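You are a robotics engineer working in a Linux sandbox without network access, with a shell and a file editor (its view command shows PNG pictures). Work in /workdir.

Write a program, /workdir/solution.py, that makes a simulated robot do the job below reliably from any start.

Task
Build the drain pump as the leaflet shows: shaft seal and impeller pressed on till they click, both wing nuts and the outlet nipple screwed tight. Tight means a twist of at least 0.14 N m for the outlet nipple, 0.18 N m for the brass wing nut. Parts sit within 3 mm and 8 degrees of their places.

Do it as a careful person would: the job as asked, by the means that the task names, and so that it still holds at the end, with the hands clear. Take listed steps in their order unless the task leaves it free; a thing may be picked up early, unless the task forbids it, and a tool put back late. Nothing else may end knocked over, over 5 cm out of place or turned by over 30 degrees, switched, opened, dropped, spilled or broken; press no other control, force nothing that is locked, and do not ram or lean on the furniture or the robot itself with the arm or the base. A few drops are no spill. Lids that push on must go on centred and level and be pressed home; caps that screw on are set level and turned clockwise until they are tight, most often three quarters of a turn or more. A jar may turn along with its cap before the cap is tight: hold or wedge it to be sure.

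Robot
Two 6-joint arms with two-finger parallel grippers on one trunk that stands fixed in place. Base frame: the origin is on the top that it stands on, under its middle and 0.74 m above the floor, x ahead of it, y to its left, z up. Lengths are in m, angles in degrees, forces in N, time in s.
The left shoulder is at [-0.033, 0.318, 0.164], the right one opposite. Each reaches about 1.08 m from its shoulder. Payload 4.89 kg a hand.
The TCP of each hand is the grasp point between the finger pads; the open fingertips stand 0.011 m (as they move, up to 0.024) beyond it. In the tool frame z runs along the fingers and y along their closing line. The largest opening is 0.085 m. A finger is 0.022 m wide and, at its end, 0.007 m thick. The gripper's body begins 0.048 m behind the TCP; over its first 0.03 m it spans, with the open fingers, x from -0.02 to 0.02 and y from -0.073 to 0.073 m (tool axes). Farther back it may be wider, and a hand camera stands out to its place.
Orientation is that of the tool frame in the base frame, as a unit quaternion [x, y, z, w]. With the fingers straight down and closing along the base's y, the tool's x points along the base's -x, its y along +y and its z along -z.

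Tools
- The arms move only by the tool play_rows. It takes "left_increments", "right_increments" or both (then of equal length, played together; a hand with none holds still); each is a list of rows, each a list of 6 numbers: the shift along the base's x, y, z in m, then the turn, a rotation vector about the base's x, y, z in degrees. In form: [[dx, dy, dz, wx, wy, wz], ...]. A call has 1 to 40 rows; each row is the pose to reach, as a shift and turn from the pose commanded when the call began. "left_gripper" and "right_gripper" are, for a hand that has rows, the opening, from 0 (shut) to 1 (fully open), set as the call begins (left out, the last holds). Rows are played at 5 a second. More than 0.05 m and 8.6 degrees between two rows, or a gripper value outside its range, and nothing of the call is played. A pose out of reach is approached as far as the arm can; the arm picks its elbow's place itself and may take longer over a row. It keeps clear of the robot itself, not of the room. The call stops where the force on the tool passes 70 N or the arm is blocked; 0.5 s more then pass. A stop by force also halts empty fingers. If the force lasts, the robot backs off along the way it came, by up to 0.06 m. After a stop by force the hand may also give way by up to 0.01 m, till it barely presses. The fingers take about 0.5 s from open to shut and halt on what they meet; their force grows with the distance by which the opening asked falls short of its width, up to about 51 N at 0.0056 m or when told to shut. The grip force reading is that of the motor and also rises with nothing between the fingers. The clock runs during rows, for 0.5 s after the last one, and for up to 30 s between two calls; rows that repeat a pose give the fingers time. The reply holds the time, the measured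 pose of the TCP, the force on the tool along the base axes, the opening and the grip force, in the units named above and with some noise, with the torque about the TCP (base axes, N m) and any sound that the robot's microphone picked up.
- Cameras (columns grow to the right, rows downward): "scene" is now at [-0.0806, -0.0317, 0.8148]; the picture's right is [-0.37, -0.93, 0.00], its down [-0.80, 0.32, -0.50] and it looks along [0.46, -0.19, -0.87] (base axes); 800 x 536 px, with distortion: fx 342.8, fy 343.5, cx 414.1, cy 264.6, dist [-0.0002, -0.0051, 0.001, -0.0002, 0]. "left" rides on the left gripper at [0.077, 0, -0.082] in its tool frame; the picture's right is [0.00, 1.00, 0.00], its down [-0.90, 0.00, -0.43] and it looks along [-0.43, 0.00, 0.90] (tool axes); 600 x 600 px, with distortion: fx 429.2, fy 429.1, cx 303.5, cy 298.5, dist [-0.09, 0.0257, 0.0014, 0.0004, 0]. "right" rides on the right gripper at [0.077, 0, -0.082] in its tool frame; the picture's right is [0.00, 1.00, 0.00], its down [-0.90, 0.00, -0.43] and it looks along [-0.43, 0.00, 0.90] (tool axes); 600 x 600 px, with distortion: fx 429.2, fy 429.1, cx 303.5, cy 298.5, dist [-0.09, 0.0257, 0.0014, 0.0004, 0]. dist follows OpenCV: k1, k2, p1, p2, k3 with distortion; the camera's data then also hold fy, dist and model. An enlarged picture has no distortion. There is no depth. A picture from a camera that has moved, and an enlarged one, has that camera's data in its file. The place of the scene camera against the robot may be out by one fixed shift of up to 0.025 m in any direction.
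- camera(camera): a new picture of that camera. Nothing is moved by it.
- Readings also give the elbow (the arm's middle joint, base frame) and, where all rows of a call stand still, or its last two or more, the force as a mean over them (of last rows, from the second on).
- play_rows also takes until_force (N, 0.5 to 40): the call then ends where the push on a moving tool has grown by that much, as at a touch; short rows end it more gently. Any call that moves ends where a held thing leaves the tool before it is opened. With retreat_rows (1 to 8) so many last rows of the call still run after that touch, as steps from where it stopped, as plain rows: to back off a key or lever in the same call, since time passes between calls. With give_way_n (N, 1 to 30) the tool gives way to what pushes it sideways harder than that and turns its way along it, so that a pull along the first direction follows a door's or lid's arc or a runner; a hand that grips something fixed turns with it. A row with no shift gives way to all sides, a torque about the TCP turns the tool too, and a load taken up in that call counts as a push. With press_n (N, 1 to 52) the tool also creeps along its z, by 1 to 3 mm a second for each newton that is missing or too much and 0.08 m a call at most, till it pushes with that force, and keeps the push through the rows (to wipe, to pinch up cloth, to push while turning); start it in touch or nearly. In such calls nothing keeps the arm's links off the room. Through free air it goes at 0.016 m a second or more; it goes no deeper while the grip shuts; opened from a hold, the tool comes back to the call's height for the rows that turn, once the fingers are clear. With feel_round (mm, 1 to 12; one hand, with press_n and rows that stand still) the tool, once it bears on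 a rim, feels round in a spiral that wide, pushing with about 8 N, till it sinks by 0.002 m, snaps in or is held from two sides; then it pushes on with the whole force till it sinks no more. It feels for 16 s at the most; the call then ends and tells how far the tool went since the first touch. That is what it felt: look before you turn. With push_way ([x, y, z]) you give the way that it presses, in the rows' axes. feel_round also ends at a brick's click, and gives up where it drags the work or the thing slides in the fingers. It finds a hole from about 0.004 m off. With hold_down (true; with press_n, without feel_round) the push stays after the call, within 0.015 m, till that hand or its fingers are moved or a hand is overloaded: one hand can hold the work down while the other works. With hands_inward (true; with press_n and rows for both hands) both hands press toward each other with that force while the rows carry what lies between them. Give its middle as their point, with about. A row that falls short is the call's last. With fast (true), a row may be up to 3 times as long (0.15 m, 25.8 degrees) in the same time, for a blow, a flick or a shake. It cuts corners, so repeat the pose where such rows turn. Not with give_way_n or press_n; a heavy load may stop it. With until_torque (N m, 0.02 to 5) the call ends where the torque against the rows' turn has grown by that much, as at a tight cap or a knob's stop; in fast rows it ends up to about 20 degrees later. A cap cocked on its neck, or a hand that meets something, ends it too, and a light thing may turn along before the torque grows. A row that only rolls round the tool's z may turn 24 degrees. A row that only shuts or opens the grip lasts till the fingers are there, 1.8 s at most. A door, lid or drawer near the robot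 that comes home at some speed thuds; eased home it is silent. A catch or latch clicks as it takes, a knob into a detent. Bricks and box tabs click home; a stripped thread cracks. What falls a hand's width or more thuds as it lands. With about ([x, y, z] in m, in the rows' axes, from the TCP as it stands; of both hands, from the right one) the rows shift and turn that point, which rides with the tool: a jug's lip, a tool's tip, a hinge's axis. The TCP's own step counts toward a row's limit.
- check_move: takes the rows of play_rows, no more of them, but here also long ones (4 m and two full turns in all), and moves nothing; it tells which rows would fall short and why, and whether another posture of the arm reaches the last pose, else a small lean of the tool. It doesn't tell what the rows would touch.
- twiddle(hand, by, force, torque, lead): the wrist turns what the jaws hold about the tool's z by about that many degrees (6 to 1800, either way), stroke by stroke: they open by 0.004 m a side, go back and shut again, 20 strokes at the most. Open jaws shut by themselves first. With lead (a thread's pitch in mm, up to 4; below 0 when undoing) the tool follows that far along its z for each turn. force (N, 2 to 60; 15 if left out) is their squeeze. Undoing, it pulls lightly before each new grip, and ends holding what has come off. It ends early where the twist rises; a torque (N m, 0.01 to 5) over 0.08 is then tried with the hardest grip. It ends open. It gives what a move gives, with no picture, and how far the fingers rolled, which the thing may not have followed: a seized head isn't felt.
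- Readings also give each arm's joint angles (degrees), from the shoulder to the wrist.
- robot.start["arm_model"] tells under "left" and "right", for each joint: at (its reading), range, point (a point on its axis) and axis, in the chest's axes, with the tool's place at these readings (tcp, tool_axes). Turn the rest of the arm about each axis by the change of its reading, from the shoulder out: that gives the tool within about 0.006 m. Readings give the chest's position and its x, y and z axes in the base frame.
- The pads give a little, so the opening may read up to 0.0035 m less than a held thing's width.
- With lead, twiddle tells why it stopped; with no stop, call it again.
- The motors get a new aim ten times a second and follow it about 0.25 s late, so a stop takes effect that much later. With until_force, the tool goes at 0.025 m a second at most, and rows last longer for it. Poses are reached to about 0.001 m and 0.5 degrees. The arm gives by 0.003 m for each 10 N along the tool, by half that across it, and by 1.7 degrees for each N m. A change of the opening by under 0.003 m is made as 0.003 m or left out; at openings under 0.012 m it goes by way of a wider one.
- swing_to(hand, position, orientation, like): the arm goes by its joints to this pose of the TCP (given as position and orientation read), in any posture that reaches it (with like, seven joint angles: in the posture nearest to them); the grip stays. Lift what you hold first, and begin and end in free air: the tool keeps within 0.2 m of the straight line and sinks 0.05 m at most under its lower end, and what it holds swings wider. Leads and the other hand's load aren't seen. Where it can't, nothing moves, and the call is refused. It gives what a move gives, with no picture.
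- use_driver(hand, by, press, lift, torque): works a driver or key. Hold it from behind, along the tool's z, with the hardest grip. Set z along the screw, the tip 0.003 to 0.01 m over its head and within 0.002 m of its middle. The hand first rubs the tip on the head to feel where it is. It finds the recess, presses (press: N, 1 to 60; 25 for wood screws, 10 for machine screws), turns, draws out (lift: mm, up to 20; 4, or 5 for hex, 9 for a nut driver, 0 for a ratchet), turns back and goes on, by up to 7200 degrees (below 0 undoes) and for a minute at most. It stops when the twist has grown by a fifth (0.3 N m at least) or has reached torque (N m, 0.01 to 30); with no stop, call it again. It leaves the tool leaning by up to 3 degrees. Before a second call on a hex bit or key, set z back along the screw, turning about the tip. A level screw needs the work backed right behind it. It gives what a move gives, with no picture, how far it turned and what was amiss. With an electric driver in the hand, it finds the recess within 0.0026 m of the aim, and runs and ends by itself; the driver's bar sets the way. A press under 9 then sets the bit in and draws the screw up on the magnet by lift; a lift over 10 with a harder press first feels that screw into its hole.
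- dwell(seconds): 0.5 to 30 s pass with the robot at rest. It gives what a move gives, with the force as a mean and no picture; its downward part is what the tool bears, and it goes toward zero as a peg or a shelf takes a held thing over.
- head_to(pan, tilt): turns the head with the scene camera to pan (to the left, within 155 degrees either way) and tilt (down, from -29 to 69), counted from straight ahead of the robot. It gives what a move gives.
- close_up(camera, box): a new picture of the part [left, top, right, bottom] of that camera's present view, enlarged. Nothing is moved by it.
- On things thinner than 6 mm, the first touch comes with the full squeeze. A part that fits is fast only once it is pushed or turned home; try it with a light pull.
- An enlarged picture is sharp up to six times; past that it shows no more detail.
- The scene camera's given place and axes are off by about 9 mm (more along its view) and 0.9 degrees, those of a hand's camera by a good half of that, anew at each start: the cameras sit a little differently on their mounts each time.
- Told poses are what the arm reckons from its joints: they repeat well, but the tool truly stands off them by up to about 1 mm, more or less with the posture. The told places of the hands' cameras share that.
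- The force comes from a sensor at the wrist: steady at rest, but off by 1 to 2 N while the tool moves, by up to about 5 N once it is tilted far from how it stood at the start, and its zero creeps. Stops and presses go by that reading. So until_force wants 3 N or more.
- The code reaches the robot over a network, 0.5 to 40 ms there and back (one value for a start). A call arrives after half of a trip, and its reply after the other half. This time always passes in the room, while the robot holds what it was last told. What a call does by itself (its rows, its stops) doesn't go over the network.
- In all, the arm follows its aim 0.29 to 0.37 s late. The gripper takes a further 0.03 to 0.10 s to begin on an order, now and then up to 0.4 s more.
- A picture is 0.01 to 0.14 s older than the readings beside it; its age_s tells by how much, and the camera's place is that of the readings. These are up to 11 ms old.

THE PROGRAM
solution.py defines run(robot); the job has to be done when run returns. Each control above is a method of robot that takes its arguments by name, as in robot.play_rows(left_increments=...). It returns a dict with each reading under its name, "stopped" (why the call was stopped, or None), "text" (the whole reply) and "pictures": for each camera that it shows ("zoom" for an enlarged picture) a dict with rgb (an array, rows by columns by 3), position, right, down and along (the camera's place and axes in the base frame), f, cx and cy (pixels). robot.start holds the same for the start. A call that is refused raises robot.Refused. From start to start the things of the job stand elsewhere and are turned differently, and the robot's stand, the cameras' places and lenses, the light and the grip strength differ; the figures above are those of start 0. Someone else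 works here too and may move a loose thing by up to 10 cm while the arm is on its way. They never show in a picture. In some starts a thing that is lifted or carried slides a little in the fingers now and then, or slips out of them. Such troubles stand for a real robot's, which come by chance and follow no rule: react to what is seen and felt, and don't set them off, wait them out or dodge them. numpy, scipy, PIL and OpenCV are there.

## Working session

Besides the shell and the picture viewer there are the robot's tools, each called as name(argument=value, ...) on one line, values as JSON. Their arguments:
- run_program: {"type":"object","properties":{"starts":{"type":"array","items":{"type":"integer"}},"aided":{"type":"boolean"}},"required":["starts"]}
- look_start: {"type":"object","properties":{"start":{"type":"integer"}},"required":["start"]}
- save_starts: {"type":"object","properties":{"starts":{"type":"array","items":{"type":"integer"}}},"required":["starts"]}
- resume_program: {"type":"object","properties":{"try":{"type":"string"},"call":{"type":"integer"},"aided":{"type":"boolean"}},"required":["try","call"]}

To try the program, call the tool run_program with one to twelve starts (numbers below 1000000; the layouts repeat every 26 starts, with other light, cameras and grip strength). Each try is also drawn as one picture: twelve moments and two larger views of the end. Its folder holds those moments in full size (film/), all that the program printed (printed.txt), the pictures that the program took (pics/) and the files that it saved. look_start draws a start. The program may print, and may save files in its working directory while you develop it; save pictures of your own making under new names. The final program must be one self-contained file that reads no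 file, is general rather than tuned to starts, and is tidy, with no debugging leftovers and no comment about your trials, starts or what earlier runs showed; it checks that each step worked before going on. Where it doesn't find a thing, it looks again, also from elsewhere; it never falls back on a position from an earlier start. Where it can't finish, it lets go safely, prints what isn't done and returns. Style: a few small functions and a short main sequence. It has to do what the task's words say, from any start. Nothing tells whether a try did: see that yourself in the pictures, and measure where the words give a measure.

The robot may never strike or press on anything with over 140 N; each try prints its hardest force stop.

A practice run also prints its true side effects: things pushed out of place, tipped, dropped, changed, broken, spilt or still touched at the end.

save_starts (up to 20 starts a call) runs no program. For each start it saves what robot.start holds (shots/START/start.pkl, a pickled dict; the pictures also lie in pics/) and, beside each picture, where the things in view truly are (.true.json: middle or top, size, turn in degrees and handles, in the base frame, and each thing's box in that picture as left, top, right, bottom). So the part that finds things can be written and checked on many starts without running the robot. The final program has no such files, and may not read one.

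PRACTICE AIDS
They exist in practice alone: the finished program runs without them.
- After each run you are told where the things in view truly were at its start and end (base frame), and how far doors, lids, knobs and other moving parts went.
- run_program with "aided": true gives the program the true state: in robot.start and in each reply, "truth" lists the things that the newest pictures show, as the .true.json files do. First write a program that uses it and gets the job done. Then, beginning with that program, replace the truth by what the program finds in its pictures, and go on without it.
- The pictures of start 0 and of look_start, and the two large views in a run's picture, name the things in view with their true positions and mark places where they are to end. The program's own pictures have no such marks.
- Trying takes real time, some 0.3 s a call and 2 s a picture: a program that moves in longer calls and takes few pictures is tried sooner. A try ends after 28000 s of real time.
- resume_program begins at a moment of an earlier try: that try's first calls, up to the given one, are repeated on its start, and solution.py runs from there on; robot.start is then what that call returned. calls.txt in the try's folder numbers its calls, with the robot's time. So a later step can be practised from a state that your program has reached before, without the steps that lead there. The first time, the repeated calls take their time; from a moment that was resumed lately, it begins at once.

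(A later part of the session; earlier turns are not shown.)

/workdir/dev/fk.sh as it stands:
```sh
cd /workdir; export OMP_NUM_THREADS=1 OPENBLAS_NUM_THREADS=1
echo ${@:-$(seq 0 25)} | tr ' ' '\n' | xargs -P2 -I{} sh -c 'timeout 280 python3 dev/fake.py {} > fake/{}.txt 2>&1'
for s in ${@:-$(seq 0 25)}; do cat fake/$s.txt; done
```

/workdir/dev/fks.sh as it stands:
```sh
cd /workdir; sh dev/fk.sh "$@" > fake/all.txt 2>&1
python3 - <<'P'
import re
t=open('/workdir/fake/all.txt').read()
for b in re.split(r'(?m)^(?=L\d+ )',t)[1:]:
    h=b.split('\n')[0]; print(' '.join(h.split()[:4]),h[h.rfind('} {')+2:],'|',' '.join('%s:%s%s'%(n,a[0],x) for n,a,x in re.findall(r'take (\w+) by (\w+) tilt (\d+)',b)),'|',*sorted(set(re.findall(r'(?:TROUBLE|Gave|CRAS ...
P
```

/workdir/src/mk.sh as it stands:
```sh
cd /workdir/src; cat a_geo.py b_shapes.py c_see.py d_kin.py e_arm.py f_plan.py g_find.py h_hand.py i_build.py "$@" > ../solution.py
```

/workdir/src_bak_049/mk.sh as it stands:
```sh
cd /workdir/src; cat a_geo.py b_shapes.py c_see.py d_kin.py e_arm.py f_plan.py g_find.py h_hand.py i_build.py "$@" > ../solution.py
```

```bash
cd /workdir && cp -r src src_bak_049 && sh dev/fks.sh
```

```text
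L0 t=575 h=[0.03/0.11/0.19] cpu=12 {} | seal:r12 impeller:r35 | 
L1 t=562 h=[0.04/0.05/0.1] cpu=11 {} | impeller:r24 nipple:r12 | 
L2 t=722 h=[0.02/0.04/0.13] cpu=30 {} | seal:r24 impeller:r12 nut:r12 ball:r35 nipple:r35 | 
L3 t=653 h=[0.04/0.14/0.22] cpu=27 {} | motor:r0 seal:r12 impeller:r12 | 
L4 t=687 h=[0.04/0.17/0.36] cpu=37 {} | impeller:r12 ring:r12 housing:r12 nut:r12 nipple:l12 | 
L5 t=632 h=[0.04/0.1/0.16] cpu=18 {} | motor:r0 seal:r12 impeller:r24 ring:r12 | 
L6 t=520 h=[0.03/0.09/0.15] cpu=11 {} | impeller:r12 | 
L7 t=504 h=[0.04/0.1/0.16] cpu=9 {} |  | 
L8 t=770 h=[0.07/0.13/0.18] cpu=24 {} | motor:l0 seal:r35 | 
L9 t=546 h=[0.03/0.07/0.14] cpu=11 {} | impeller:r12 ball:r12 | 
L10 t=744 h=[0.03/0.07/0.16] cpu=19 {'right-arm': (0.017, "start_thread('nut',)", 395)} | ring:r24 housing:l12 nut:r35 nut:r35 nut:r24 ball:r12 nipple:r12 | 
L11 t=714 h=[0.03/0.09/0.22] cpu=20 {} | motor:l0 seal:r35 impeller:r12 ring:l0 nut:r35 ball:r35 | 
L12 t=598 h=[0.04/0.04/0.08] cpu=13 {} | motor:l0 ball:r24 | 
L13 t=644 h=[0.03/0.07/0.13] cpu=15 {} | nut:l0 ball:l0 nipple:r35 | 
L14 t=570 h=[0.03/0.04/0.1] cpu=11 {} | impeller:r12 ball:r24 | 
L15 t=637 h=[0.04/0.04/0.08] cpu=15 {} | seal:r35 impeller:l0 nut:r12 nipple:r24 | 
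L16 t=612 h=[0.03/0.06/0.19] cpu=15 {} | seal:r12 impeller:l12 nut:r12 | 
L17 t=644 h=[0.04/0.17/0.29] cpu=18 {} | motor:l0 impeller:r24 | 
L18 t=607 h=[0.04/0.13/0.17] cpu=19 {} | motor:r12 impeller:r12 | 
L19 t=673 h=[0.03/0.13/0.22] cpu=19 {} | motor:l0 impeller:r24 nut:r12 ball:r24 | 
L20 t=563 h=[0.03/0.06/0.18] cpu=12 {} | impeller:r12 nut:r24 | 
L21 t=660 h=[0.03/0.11/0.18] cpu=20 {} | motor:l0 seal:r12 impeller:r24 | 
L22 t=579 h=[0.04/0.07/0.16] cpu=11 {} | seal:r12 impeller:r24 | 
L23 t=565 h=[0.03/0.05/0.12] cpu=13 {} | seal:r12 impeller:r35 | 
L24 t=544 h=[0.02/0.05/0.11] cpu=11 {} | seal:r24 nut:r12 | 
L25 t=633 h=[0.04/0.09/0.17] cpu=17 {} | motor:l12 seal:r12 impeller:r35 ball:r12 | 
```

```bash
cd /workdir && cat dev/lg.sh; grep -n -B8 "TROUBLE the fingers missed" runs/049_start66/log.txt | cut -c1-200; grep -n "" runs/049_start66/calls.txt | sed -n '262,285p' | cut -c1-260
```

```text
grep -v "^  r:\|^  l:\|lumps\|seen motor\|seen ball\|seen board" $1/log.txt | awk '!/tumbled/ || $(NF-1)>0.45' | sed 's/ hold (.*//' | cut -c1-150
18-   track nut True (498.8 -671.1 7.6 | 17.6 lean 91.4) share 0.78 o005_nut
19-   seen nut (498.8 -671.1 7.6 | 17.6 lean 91.4) doubt 0.012 score 0.75
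20-   track nipple False (543.3 -531.0 0.0 | 0.0 lean 0.0) share 0.00 o006_nipple
21-   track nut True (499.1 -671.3 7.6 | 18.1 lean 91.8) share 0.74 o007_nut
22-   track nut True (499.3 -671.5 7.4 | 17.7 lean 90.6) share 0.72 o008_nut
23-  r:reach_rou #267 t=415 (503.3 -683.7 28.6 | -72.0 lean 0.0) w=46.4 g=0 F=[ 0.2 -0.1 -0.1] T=[0.   0.04 0.03]  
24-  r:reach_rou #268 t=416 (503.3 -683.7 25.5 | -72.0 lean 0.0) w=46.4 g=0 F=[ 0.4 -0.2 -0.3] T=[0.01 0.05 0.  ]  
25-  r:grip    #272 t=421 (503.4 -684.0 25.1 | -72.0 lean 0.2) w=17.3 g=0 F=[ 0.  -0.2  0. ] T=[0.01 0.01 0.  ] stopped in row 2 (right hand): the held thing left the tool; the commanded pose is now t
26:TROUBLE the fingers missed the nut ['_again', 'fetch', 'make_handy', 'relocate', 'take', 'close_on']
--
53-   holds nut True (499.7 -659.7 31.4 | 156.3 lean 90.6) share 0.82 o019_held hold (1.3 16.7 0.3 | 90.4 lean 129.0)
54-  r:set_down #310 t=485 (499.7 -660.1 34.0 | 63.5 lean 39.0) w=32.0 g=44 F=[ 0.5  1.1 -0.1] T=[-0.15  0.05  0.03]  
55-  r:lower   #311 t=487 (500.0 -660.3 26.0 | 63.4 lean 39.0) w=32.0 g=43 F=[0.6 1.1 0.7] T=[-0.17  0.05  0.01] stopped in row 6 (right hand): the force on the tool changed by as much as was asked; t
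56-  r:release #313 t=490 (487.3 -689.3 64.9 | 63.4 lean 39.0) w=46.4 g=0 F=[ 1.1  1.1 -0.4] T=[-0.1   0.14  0.05]  
57-   track nut True (502.5 -661.4 7.5 | 157.7 lean 91.3) share 0.79 o020_nut
58-   track nut True (502.5 -661.2 7.5 | 156.2 lean 90.7) share 0.72 o021_nut
59-  r:reach_rou #320 t=504 (507.7 -648.7 28.4 | 66.4 lean 0.1) w=46.4 g=0 F=[ 0.6 -0.2  0.2] T=[0.03 0.08 0.02]  
60-  r:reach_rou #321 t=505 (507.5 -649.0 25.1 | 66.4 lean 0.1) w=46.4 g=0 F=[ 0.4 -0.2  0.5] T=[0.03 0.07 0.01]  
61:TROUBLE the fingers missed the nut ['_again', 'fetch', 'make_handy', 'relocate', 'take', 'close_on']
262:262 405.7 s play_rows
263:263 405.8 s close_up
264:264 405.8 s close_up
265:265 409.8 s play_rows
266:266 409.8 s close_up
267:267 414.9 s play_rows
268:268 415.9 s play_rows
269:269 417.4 s play_rows
270:270 418.9 s play_rows
271:271 420.3 s play_rows
272:272 421.2 s play_rows
273:273 422.7 s play_rows
274:274 424.1 s play_rows
275:275 428.0 s play_rows
276:276 429.1 s play_rows
277:277 430.9 s play_rows
278:278 430.9 s close_up
279:279 431.0 s close_up
280:280 435.9 s play_rows
281:281 436.9 s play_rows
282:282 438.9 s play_rows
283:283 439.0 s close_up
284:284 442.5 s play_rows
285:285 442.6 s close_up
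```

```bash
cd /workdir && sh src/mk.sh x_dbg.py y.py && python3 -c "import ast;ast.parse(open('solution.py').read())" && tail -5 solution.py | cut -c1-120
```

```text
    robot=Spy(robot); out=sys.stdout; sys.stdout=open('log.txt','w',buffering=1)
    try: _run(robot)
    except Exception: _S.setdefault('troubles',[]).append('CRASH '+traceback.format_exc()[-700:]); traceback.print_exc(f
    sys.stdout=out
    print(*[l.strip()[:200] for l in open('log.txt') if l.startswith('Gave')],'END t=%.0f pics=%d cpu=%.0f'%(robot.t,rob
```

run_program(starts=[75,76,77,78,79,80,81,82,83,84,85,88])

```text
start 75: the program ran to its end; ended at 1164 s after 639 calls; force stops 0; side effects: none; picture: runs/050_start75/film.png
truly, at the start (base frame, m): drain pump motor middle [0.354, -0.29, 0.056], turned 106.0 degrees; sealing ring middle [0.171, -0.136, 0.022], turned -35.0 degrees; pump housing middle [0.452, -0.499, 0.029], turned -48.0 degrees; check ball middle [0.235, -0.133, 0.017], turned 40.0 degrees; shaft seal middle [0.268, -0.37, 0.006], turned -142.0 degrees; impeller middle [0.188, -0.333, 0.007], turned 39.0 degrees; brass wing nut middle [0.525, -0.704, 0.009], turned 150.0 degrees; brass wing nut middle [0.597, -0.641, 0.009], turned 30.0 degrees; outlet nipple middle [0.452, -0.644, 0.02], turned -49.0 degrees; leaflet middle [0.503, -0.102, 0.133], turned -42.0 degrees
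truly, at the end (base frame, m): drain pump motor middle [0.353, -0.292, 0.056], turned 106.0 degrees; sealing ring middle [0.353, -0.293, 0.068], turned 18.0 degrees; pump housing middle [0.373, -0.287, 0.1], turned 106.0 degrees; check ball middle [0.292, -0.051, 0.008], turned 39.0 degrees; brass wing nut middle [0.338, -0.242, 0.112], turned 134.0 degrees; brass wing nut middle [0.368, -0.342, 0.112], turned -48.0 degrees; outlet nipple middle [0.452, -0.644, 0.02], turned -49.0 degrees; leaflet middle [0.503, -0.102, 0.133], turned -42.0 degrees; small parts board middle [0.195, -0.153, 0.01], turned -35.0 degrees; folded green shorts middle [-0.277, 0.287, 0.008], turned -46.0 degrees
Gave up: neither hand can move the ball. Not done: put the ball in; start the nipple; run the nipple down; tighten the nipple. END t=1164 pics=168 cpu=233 ['5:the impeller was not under the hand', '5:the impeller was not where it had been seen', '9:the nut slipped from the fingers', '14:neither hand can move the ball', '14:neither hand can move the ball', '14:neither hand can move the ball', '14:neither hand can move the ball', '14:neither hand can move the ball', '14:neither hand can move the ball', '14:neither hand can move the ball', '14:neither hand can move the ball', '14:neither hand can move the ball', '14:neither hand can move the ball', '14:neither hand can move the ball', '14:neither hand can move the ball']

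start 76: the program ran to its end; ended at 1046 s after 653 calls; force stops 0; side effects: none; picture: runs/050_start76/film.png
truly, at the start (base frame, m): drain pump motor middle [0.341, -0.311, 0.056], turned 165.0 degrees; sealing ring middle [0.121, -0.065, 0.022], turned -35.0 degrees; pump housing middle [0.629, -0.528, 0.029], turned -86.0 degrees; check ball middle [0.303, -0.152, 0.008], turned -139.0 degrees; shaft seal middle [0.136, -0.296, 0.006], turned -23.0 degrees; impeller middle [0.038, -0.126, 0.007], turned 142.0 degrees; brass wing nut middle [0.227, -0.245, 0.009], turned 18.0 degrees; brass wing nut middle [0.394, -0.688, 0.009], turned -85.0 degrees; outlet nipple middle [0.445, -0.475, 0.02], turned 129.0 degrees; leaflet middle [0.5, -0.115, 0.133], turned -42.0 degrees; small parts board middle [0.146, -0.083, 0.01], turned -35.0 degrees
truly, at the end (base frame, m): drain pump motor middle [0.342, -0.312, 0.056], turned 165.0 degrees; sealing ring middle [0.342, -0.312, 0.068], turned -100.0 degrees; pump housing middle [0.348, -0.292, 0.1], turned 165.0 degrees; impeller middle [0.342, -0.312, 0.091], turned -25.0 degrees; brass wing nut middle [0.292, -0.299, 0.112], turned 132.0 degrees; brass wing nut middle [0.392, -0.325, 0.112], turned 155.0 degrees; outlet nipple middle [0.357, -0.258, 0.123], turned -163.0 degrees; leaflet middle [0.5, -0.115, 0.133], turned -42.0 degrees; small parts board middle [0.146, -0.083, 0.01], turned -35.0 degrees
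END t=1046 pics=152 cpu=76 ['8:the housing slipped from the fingers']

start 77: the program ran to its end; ended at 1139 s after 714 calls; force stops 0; side effects: none; picture: runs/050_start77/film.png
truly, at the start (base frame, m): drain pump motor middle [0.218, -0.371, 0.056], turned -124.0 degrees; sealing ring middle [0.238, -0.126, 0.022], turned -47.0 degrees; pump housing middle [0.689, -0.463, 0.029], turned 92.0 degrees; check ball middle [0.11, 0.014, 0.008], turned -169.0 degrees; shaft seal middle [0.3, -0.51, 0.006], turned -123.0 degrees; impeller middle [0.009, -0.31, 0.007], turned 113.0 degrees; brass wing nut middle [0.45, -0.584, 0.009], turned -6.0 degrees; brass wing nut middle [0.579, -0.561, 0.009], turned -8.0 degrees; outlet nipple middle [0.388, -0.522, 0.02], turned 83.0 degrees; leaflet middle [0.478, -0.103, 0.133], turned -43.0 degrees; small parts board middle [0.258, -0.148, 0.01], turned -47.0 degrees
truly, at the end (base frame, m): drain pump motor middle [0.35, -0.358, 0.056], turned -124.0 degrees; sealing ring middle [0.35, -0.358, 0.068], turned -35.0 degrees; pump housing middle [0.333, -0.346, 0.1], turned -124.0 degrees; check ball middle [0.305, -0.328, 0.103], turned 130.0 degrees; impeller middle [0.35, -0.358, 0.091], turned -14.0 degrees; brass wing nut middle [0.379, -0.315, 0.112], turned 150.0 degrees; brass wing nut middle [0.321, -0.401, 0.112], turned -72.0 degrees; outlet nipple middle [0.304, -0.327, 0.123], turned 129.0 degrees; small parts board middle [0.258, -0.148, 0.01], turned -47.0 degrees; leaflet middle [0.478, -0.103, 0.133], turned -43.0 degrees
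END t=1139 pics=172 cpu=76 ['5:the impeller slipped from the fingers', '9:the nut slipped from the fingers', '9:the nut slipped from the fingers']

start 78: the program ran to its end; ended at 1059 s after 671 calls; force stops 0; side effects: none; picture: runs/050_start78/film.png
truly, at the start (base frame, m): drain pump motor middle [0.347, -0.405, 0.056], turned 48.0 degrees; sealing ring middle [0.135, -0.104, 0.022], turned -50.0 degrees; pump housing middle [0.654, -0.367, 0.029], turned 154.0 degrees; check ball middle [0.304, -0.151, 0.008], turned -94.0 degrees; shaft seal middle [0.081, -0.051, 0.006], turned 116.0 degrees; impeller middle [0.126, -0.32, 0.007], turned -23.0 degrees; brass wing nut middle [0.522, -0.42, 0.009], turned 57.0 degrees; brass wing nut middle [0.478, -0.576, 0.009], turned 113.0 degrees; outlet nipple middle [0.273, -0.267, 0.02], turned -44.0 degrees; leaflet middle [0.411, -0.037, 0.133], turned -43.0 degrees; small parts board middle [0.154, -0.127, 0.01], turned -50.0 degrees
truly, at the end (base frame, m): drain pump motor middle [0.351, -0.405, 0.056], turned 48.0 degrees; sealing ring middle [0.351, -0.406, 0.068], turned 131.0 degrees; pump housing middle [0.366, -0.419, 0.1], turned 48.0 degrees; check ball middle [0.393, -0.443, 0.103], turned 161.0 degrees; impeller middle [0.351, -0.405, 0.091], turned -54.0 degrees; brass wing nut middle [0.316, -0.444, 0.112], turned 49.0 degrees; brass wing nut middle [0.385, -0.366, 0.112], turned -142.0 degrees; outlet nipple middle [0.392, -0.442, 0.123], turned -155.0 degrees
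END t=1059 pics=148 cpu=71

start 79: the program ran to its end; ended at 1015 s after 645 calls; force stops 0; side effects: none; picture: runs/050_start79/film.png
truly, at the start (base frame, m): drain pump motor middle [0.337, -0.413, 0.056], turned 113.0 degrees; sealing ring middle [0.08, -0.119, 0.022], turned -26.0 degrees; pump housing middle [0.659, -0.447, 0.029], turned 126.0 degrees; check ball middle [0.164, 0.02, 0.008], turned -65.0 degrees; shaft seal middle [0.333, -0.198, 0.006], turned 156.0 degrees; impeller middle [0.163, -0.252, 0.007], turned 117.0 degrees; brass wing nut middle [0.406, -0.61, 0.009], turned -123.0 degrees; brass wing nut middle [0.471, -0.57, 0.009], turned -33.0 degrees; outlet nipple middle [0.256, -0.313, 0.02], turned -124.0 degrees; leaflet middle [0.477, -0.11, 0.133], turned -44.0 degrees
truly, at the end (base frame, m): drain pump motor middle [0.337, -0.412, 0.056], turned 113.0 degrees; sealing ring middle [0.337, -0.413, 0.068], turned 21.0 degrees; pump housing middle [0.357, -0.404, 0.1], turned 113.0 degrees; shaft seal middle [0.337, -0.412, 0.077], turned 30.0 degrees; impeller middle [0.337, -0.412, 0.091], turned -117.0 degrees; brass wing nut middle [0.316, -0.364, 0.112], turned 122.0 degrees; brass wing nut middle [0.358, -0.46, 0.112], turned 113.0 degrees; outlet nipple middle [0.388, -0.391, 0.123], turned -39.0 degrees; leaflet middle [0.477, -0.11, 0.133], turned -44.0 degrees
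END t=1015 pics=154 cpu=75 ['5:the impeller was not under the hand', '5:the impeller was not where it had been seen']

start 80: the program ran to its end; ended at 1084 s after 678 calls; force stops 0; side effects: none; picture: runs/050_start80/film.png
truly, at the start (base frame, m): drain pump motor middle [0.311, -0.342, 0.056], turned -43.0 degrees; sealing ring middle [0.185, -0.013, 0.022], turned -44.0 degrees; pump housing middle [0.516, -0.481, 0.029], turned -7.0 degrees; check ball middle [0.069, -0.277, 0.008], turned 179.0 degrees; shaft seal middle [0.016, -0.224, 0.006], turned -21.0 degrees; impeller middle [0.185, -0.253, 0.007], turned 117.0 degrees; brass wing nut middle [0.569, -0.633, 0.009], turned 1.0 degrees; brass wing nut middle [0.324, -0.48, 0.009], turned 155.0 degrees; outlet nipple middle [0.143, -0.333, 0.02], turned -69.0 degrees; leaflet middle [0.504, -0.166, 0.133], turned -47.0 degrees
truly, at the end (base frame, m): drain pump motor middle [0.311, -0.343, 0.056], turned -42.0 degrees; sealing ring middle [0.312, -0.343, 0.068], turned 41.0 degrees; pump housing middle [0.297, -0.358, 0.1], turned -42.0 degrees; check ball middle [0.275, -0.385, 0.103], turned 140.0 degrees; impeller middle [0.311, -0.343, 0.091], turned 178.0 degrees; brass wing nut middle [0.273, -0.308, 0.112], turned 146.0 degrees; brass wing nut middle [0.35, -0.378, 0.112], turned 123.0 degrees; outlet nipple middle [0.274, -0.384, 0.123], turned -131.0 degrees; leaflet middle [0.504, -0.166, 0.133], turned -47.0 degrees
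END t=1084 pics=164 cpu=82 ['15:the right hand did not get where it should']

start 81: the program ran to its end; ended at 1115 s after 676 calls; force stops 0; side effects: none; picture: runs/050_start81/film.png
truly, at the start (base frame, m): drain pump motor middle [0.257, -0.524, 0.056], turned -168.0 degrees; sealing ring middle [0.16, -0.153, 0.022], turned -57.0 degrees; pump housing middle [0.647, -0.383, 0.029], turned -148.0 degrees; check ball middle [0.101, -0.111, 0.008], turned -120.0 degrees; shaft seal middle [0.293, -0.372, 0.006], turned -63.0 degrees; impeller middle [0.255, -0.271, 0.007], turned 143.0 degrees; brass wing nut middle [0.365, -0.333, 0.009], turned 168.0 degrees; brass wing nut middle [0.373, -0.474, 0.009], turned -39.0 degrees; outlet nipple middle [0.53, -0.514, 0.02], turned -137.0 degrees; leaflet middle [0.408, -0.092, 0.133], turned -42.0 degrees; small parts board middle [0.176, -0.179, 0.01], turned -57.0 degrees
truly, at the end (base frame, m): drain pump motor middle [0.139, 0.183, 0.056], turned 145.0 degrees; sealing ring middle [0.139, 0.183, 0.068], turned -119.0 degrees; pump housing middle [0.152, 0.2, 0.1], turned 145.0 degrees; impeller middle [0.139, 0.183, 0.091], turned -165.0 degrees; brass wing nut middle [0.182, 0.152, 0.112], turned 40.0 degrees; brass wing nut middle [0.097, 0.213, 0.112], turned -142.0 degrees; outlet nipple middle [0.172, 0.228, 0.123], turned -11.0 degrees; folded green shorts middle [-0.277, 0.287, 0.008], turned -46.0 degrees
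END t=1115 pics=156 cpu=89 ['8:the housing slipped from the fingers']

start 82: the program ran to its end; ended at 691 s after 433 calls; force stops 0; side effects: pump nut0 is still touched; picture: runs/050_start82/film.png
truly, at the start (base frame, m): drain pump motor middle [0.216, 0.003, 0.056], turned 109.0 degrees; sealing ring middle [-0.047, -0.217, 0.022], turned 86.0 degrees; pump housing middle [0.008, 0.147, 0.029], turned -113.0 degrees; check ball middle [0.139, -0.119, 0.008], turned -85.0 degrees; shaft seal middle [0.132, 0.116, 0.006], turned 4.0 degrees; impeller middle [0.078, -0.182, 0.007], turned 168.0 degrees; brass wing nut middle [0.031, 0.283, 0.009], turned -79.0 degrees; brass wing nut middle [0.194, 0.14, 0.009], turned 52.0 degrees; outlet nipple middle [0.126, 0.213, 0.02], turned 129.0 degrees
truly, at the end (base frame, m): drain pump motor middle [0.216, 0.002, 0.056], turned 108.0 degrees; pump housing middle [0.236, 0.008, 0.1], turned 108.0 degrees; check ball middle [0.139, -0.119, 0.008], turned -85.0 degrees; brass wing nut middle [0.051, 0.194, 0.087], turned -17.0 degrees; brass wing nut middle [0.232, -0.047, 0.113], turned 139.0 degrees; outlet nipple middle [0.126, 0.213, 0.02], turned 129.0 degrees; leaflet middle [-0.181, 0.113, 0.133], turned 90.0 degrees; small parts board middle [-0.045, -0.187, 0.01], turned 86.0 degrees

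start 83: the program ran to its end; ended at 1103 s after 722 calls; force stops 1, the hardest at 70 N; side effects: none; picture: runs/050_start83/film.png
truly, at the start (base frame, m): drain pump motor middle [0.297, -0.376, 0.056], turned 29.0 degrees; sealing ring middle [0.095, -0.2, 0.022], turned -53.0 degrees; pump housing middle [0.595, -0.571, 0.029], turned -98.0 degrees; check ball middle [0.263, -0.133, 0.008], turned 177.0 degrees; shaft seal middle [0.3, -0.031, 0.006], turned -131.0 degrees; impeller middle [0.197, -0.31, 0.007], turned -19.0 degrees; brass wing nut middle [0.414, -0.417, 0.009], turned -97.0 degrees; brass wing nut middle [0.453, -0.465, 0.009], turned 48.0 degrees; outlet nipple middle [0.405, -0.303, 0.02], turned -75.0 degrees; leaflet middle [0.517, -0.183, 0.133], turned -40.0 degrees
truly, at the end (base frame, m): drain pump motor middle [0.228, 0.118, 0.056], turned 29.0 degrees; sealing ring middle [0.229, 0.118, 0.068], turned -108.0 degrees; pump housing middle [0.238, 0.1, 0.1], turned 30.0 degrees; check ball middle [0.255, 0.069, 0.103], turned -135.0 degrees; impeller middle [0.228, 0.118, 0.091], turned -150.0 degrees; brass wing nut middle [0.182, 0.093, 0.112], turned 32.0 degrees; brass wing nut middle [0.273, 0.144, 0.112], turned -162.0 degrees; outlet nipple middle [0.255, 0.07, 0.123], turned 89.0 degrees; leaflet middle [0.517, -0.183, 0.133], turned -40.0 degrees; small parts board middle [0.113, -0.224, 0.01], turned -53.0 degrees
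END t=1103 pics=175 cpu=106 ['5:the impeller sits askew in the fingers', '5:the impeller was not where it had been seen', '8:the housing was not under the hand', '8:the housing was not where it had been seen']

start 84: the program ran to its end; ended at 924 s after 615 calls; force stops 0; side effects: none; picture: runs/050_start84/film.png
truly, at the start (base frame, m): drain pump motor middle [0.298, -0.252, 0.056], turned 129.0 degrees; sealing ring middle [0.151, -0.085, 0.022], turned -45.0 degrees; pump housing middle [0.711, -0.508, 0.029], turned -88.0 degrees; check ball middle [0.247, -0.077, 0.008], turned -33.0 degrees; shaft seal middle [0.202, 0.013, 0.006], turned -78.0 degrees; impeller middle [0.001, -0.205, 0.007], turned -4.0 degrees; brass wing nut middle [0.487, -0.549, 0.009], turned 145.0 degrees; brass wing nut middle [0.528, -0.389, 0.009], turned -164.0 degrees; outlet nipple middle [0.339, -0.408, 0.02], turned -74.0 degrees; leaflet middle [0.456, -0.09, 0.133], turned -42.0 degrees
truly, at the end (base frame, m): drain pump motor middle [0.299, -0.252, 0.056], turned 129.0 degrees; sealing ring middle [0.299, -0.251, 0.068], turned -95.0 degrees; pump housing middle [0.315, -0.238, 0.1], turned 130.0 degrees; impeller middle [0.299, -0.252, 0.091], turned 119.0 degrees; brass wing nut middle [0.266, -0.212, 0.112], turned -26.0 degrees; brass wing nut middle [0.332, -0.292, 0.112], turned -29.0 degrees; outlet nipple middle [0.342, -0.216, 0.123], turned 38.0 degrees; leaflet middle [0.456, -0.09, 0.133], turned -42.0 degrees; small parts board middle [0.172, -0.106, 0.01], turned -45.0 degrees
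END t=924 pics=141 cpu=56

start 85: the program ran to its end; ended at 897 s after 605 calls; force stops 0; side effects: none; picture: runs/050_start85/film.png
truly, at the start (base frame, m): drain pump motor middle [0.347, -0.416, 0.056], turned 39.0 degrees; sealing ring middle [0.101, -0.072, 0.022], turned -54.0 degrees; pump housing middle [0.517, -0.526, 0.029], turned -18.0 degrees; check ball middle [0.221, -0.182, 0.008], turned 40.0 degrees; shaft seal middle [0.182, 0.022, 0.006], turned -175.0 degrees; impeller middle [0.324, -0.279, 0.007], turned 58.0 degrees; brass wing nut middle [0.473, -0.371, 0.009], turned 158.0 degrees; brass wing nut middle [0.405, -0.65, 0.009], turned 130.0 degrees; leaflet middle [0.478, -0.132, 0.133], turned -41.0 degrees; small parts board middle [0.118, -0.096, 0.01], turned -54.0 degrees
truly, at the end (base frame, m): drain pump motor middle [0.346, -0.416, 0.056], turned 35.0 degrees; sealing ring middle [0.345, -0.416, 0.068], turned 119.0 degrees; pump housing middle [0.358, -0.434, 0.1], turned 36.0 degrees; impeller middle [0.346, -0.416, 0.091], turned 45.0 degrees; brass wing nut middle [0.303, -0.446, 0.112], turned -77.0 degrees; brass wing nut middle [0.388, -0.386, 0.112], turned -55.0 degrees; outlet nipple middle [0.378, -0.462, 0.123], turned -139.0 degrees; leaflet middle [0.478, -0.132, 0.133], turned -41.0 degrees
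END t=897 pics=138 cpu=52 ['15:the nipple was not where it had been seen']

start 88: the program ran to its end; ended at 1071 s after 703 calls; force stops 1, the hardest at 70 N; side effects: none; picture: runs/050_start88/film.png
truly, at the start (base frame, m): drain pump motor middle [0.197, 0.079, 0.056], turned -93.0 degrees; sealing ring middle [-0.034, -0.263, 0.022], turned 53.0 degrees; pump housing middle [0.167, 0.303, 0.029], turned -104.0 degrees; check ball middle [0.105, -0.037, 0.008], turned -38.0 degrees; shaft seal middle [0.273, -0.132, 0.006], turned 167.0 degrees; impeller middle [0.174, -0.097, 0.007], turned 59.0 degrees; brass wing nut middle [0.096, 0.016, 0.009], turned 97.0 degrees; brass wing nut middle [0.044, 0.282, 0.009], turned 162.0 degrees; outlet nipple middle [0.067, 0.127, 0.02], turned -49.0 degrees
truly, at the end (base frame, m): drain pump motor middle [0.195, 0.078, 0.056], turned -93.0 degrees; sealing ring middle [0.195, 0.079, 0.068], turned -9.0 degrees; pump housing middle [0.175, 0.08, 0.1], turned -93.0 degrees; check ball middle [0.141, 0.082, 0.103], turned -55.0 degrees; impeller middle [0.195, 0.078, 0.091], turned 147.0 degrees; brass wing nut middle [0.198, 0.13, 0.112], turned -137.0 degrees; brass wing nut middle [0.192, 0.026, 0.112], turned 12.0 degrees; outlet nipple middle [0.14, 0.082, 0.123], turned 67.0 degrees; leaflet middle [-0.174, 0.079, 0.133], turned 85.0 degrees
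END t=1071 pics=168 cpu=67 ['15:the right arm has no free way', '15:the nipple was not under the hand', '15:the nipple was not where it had been seen']
```

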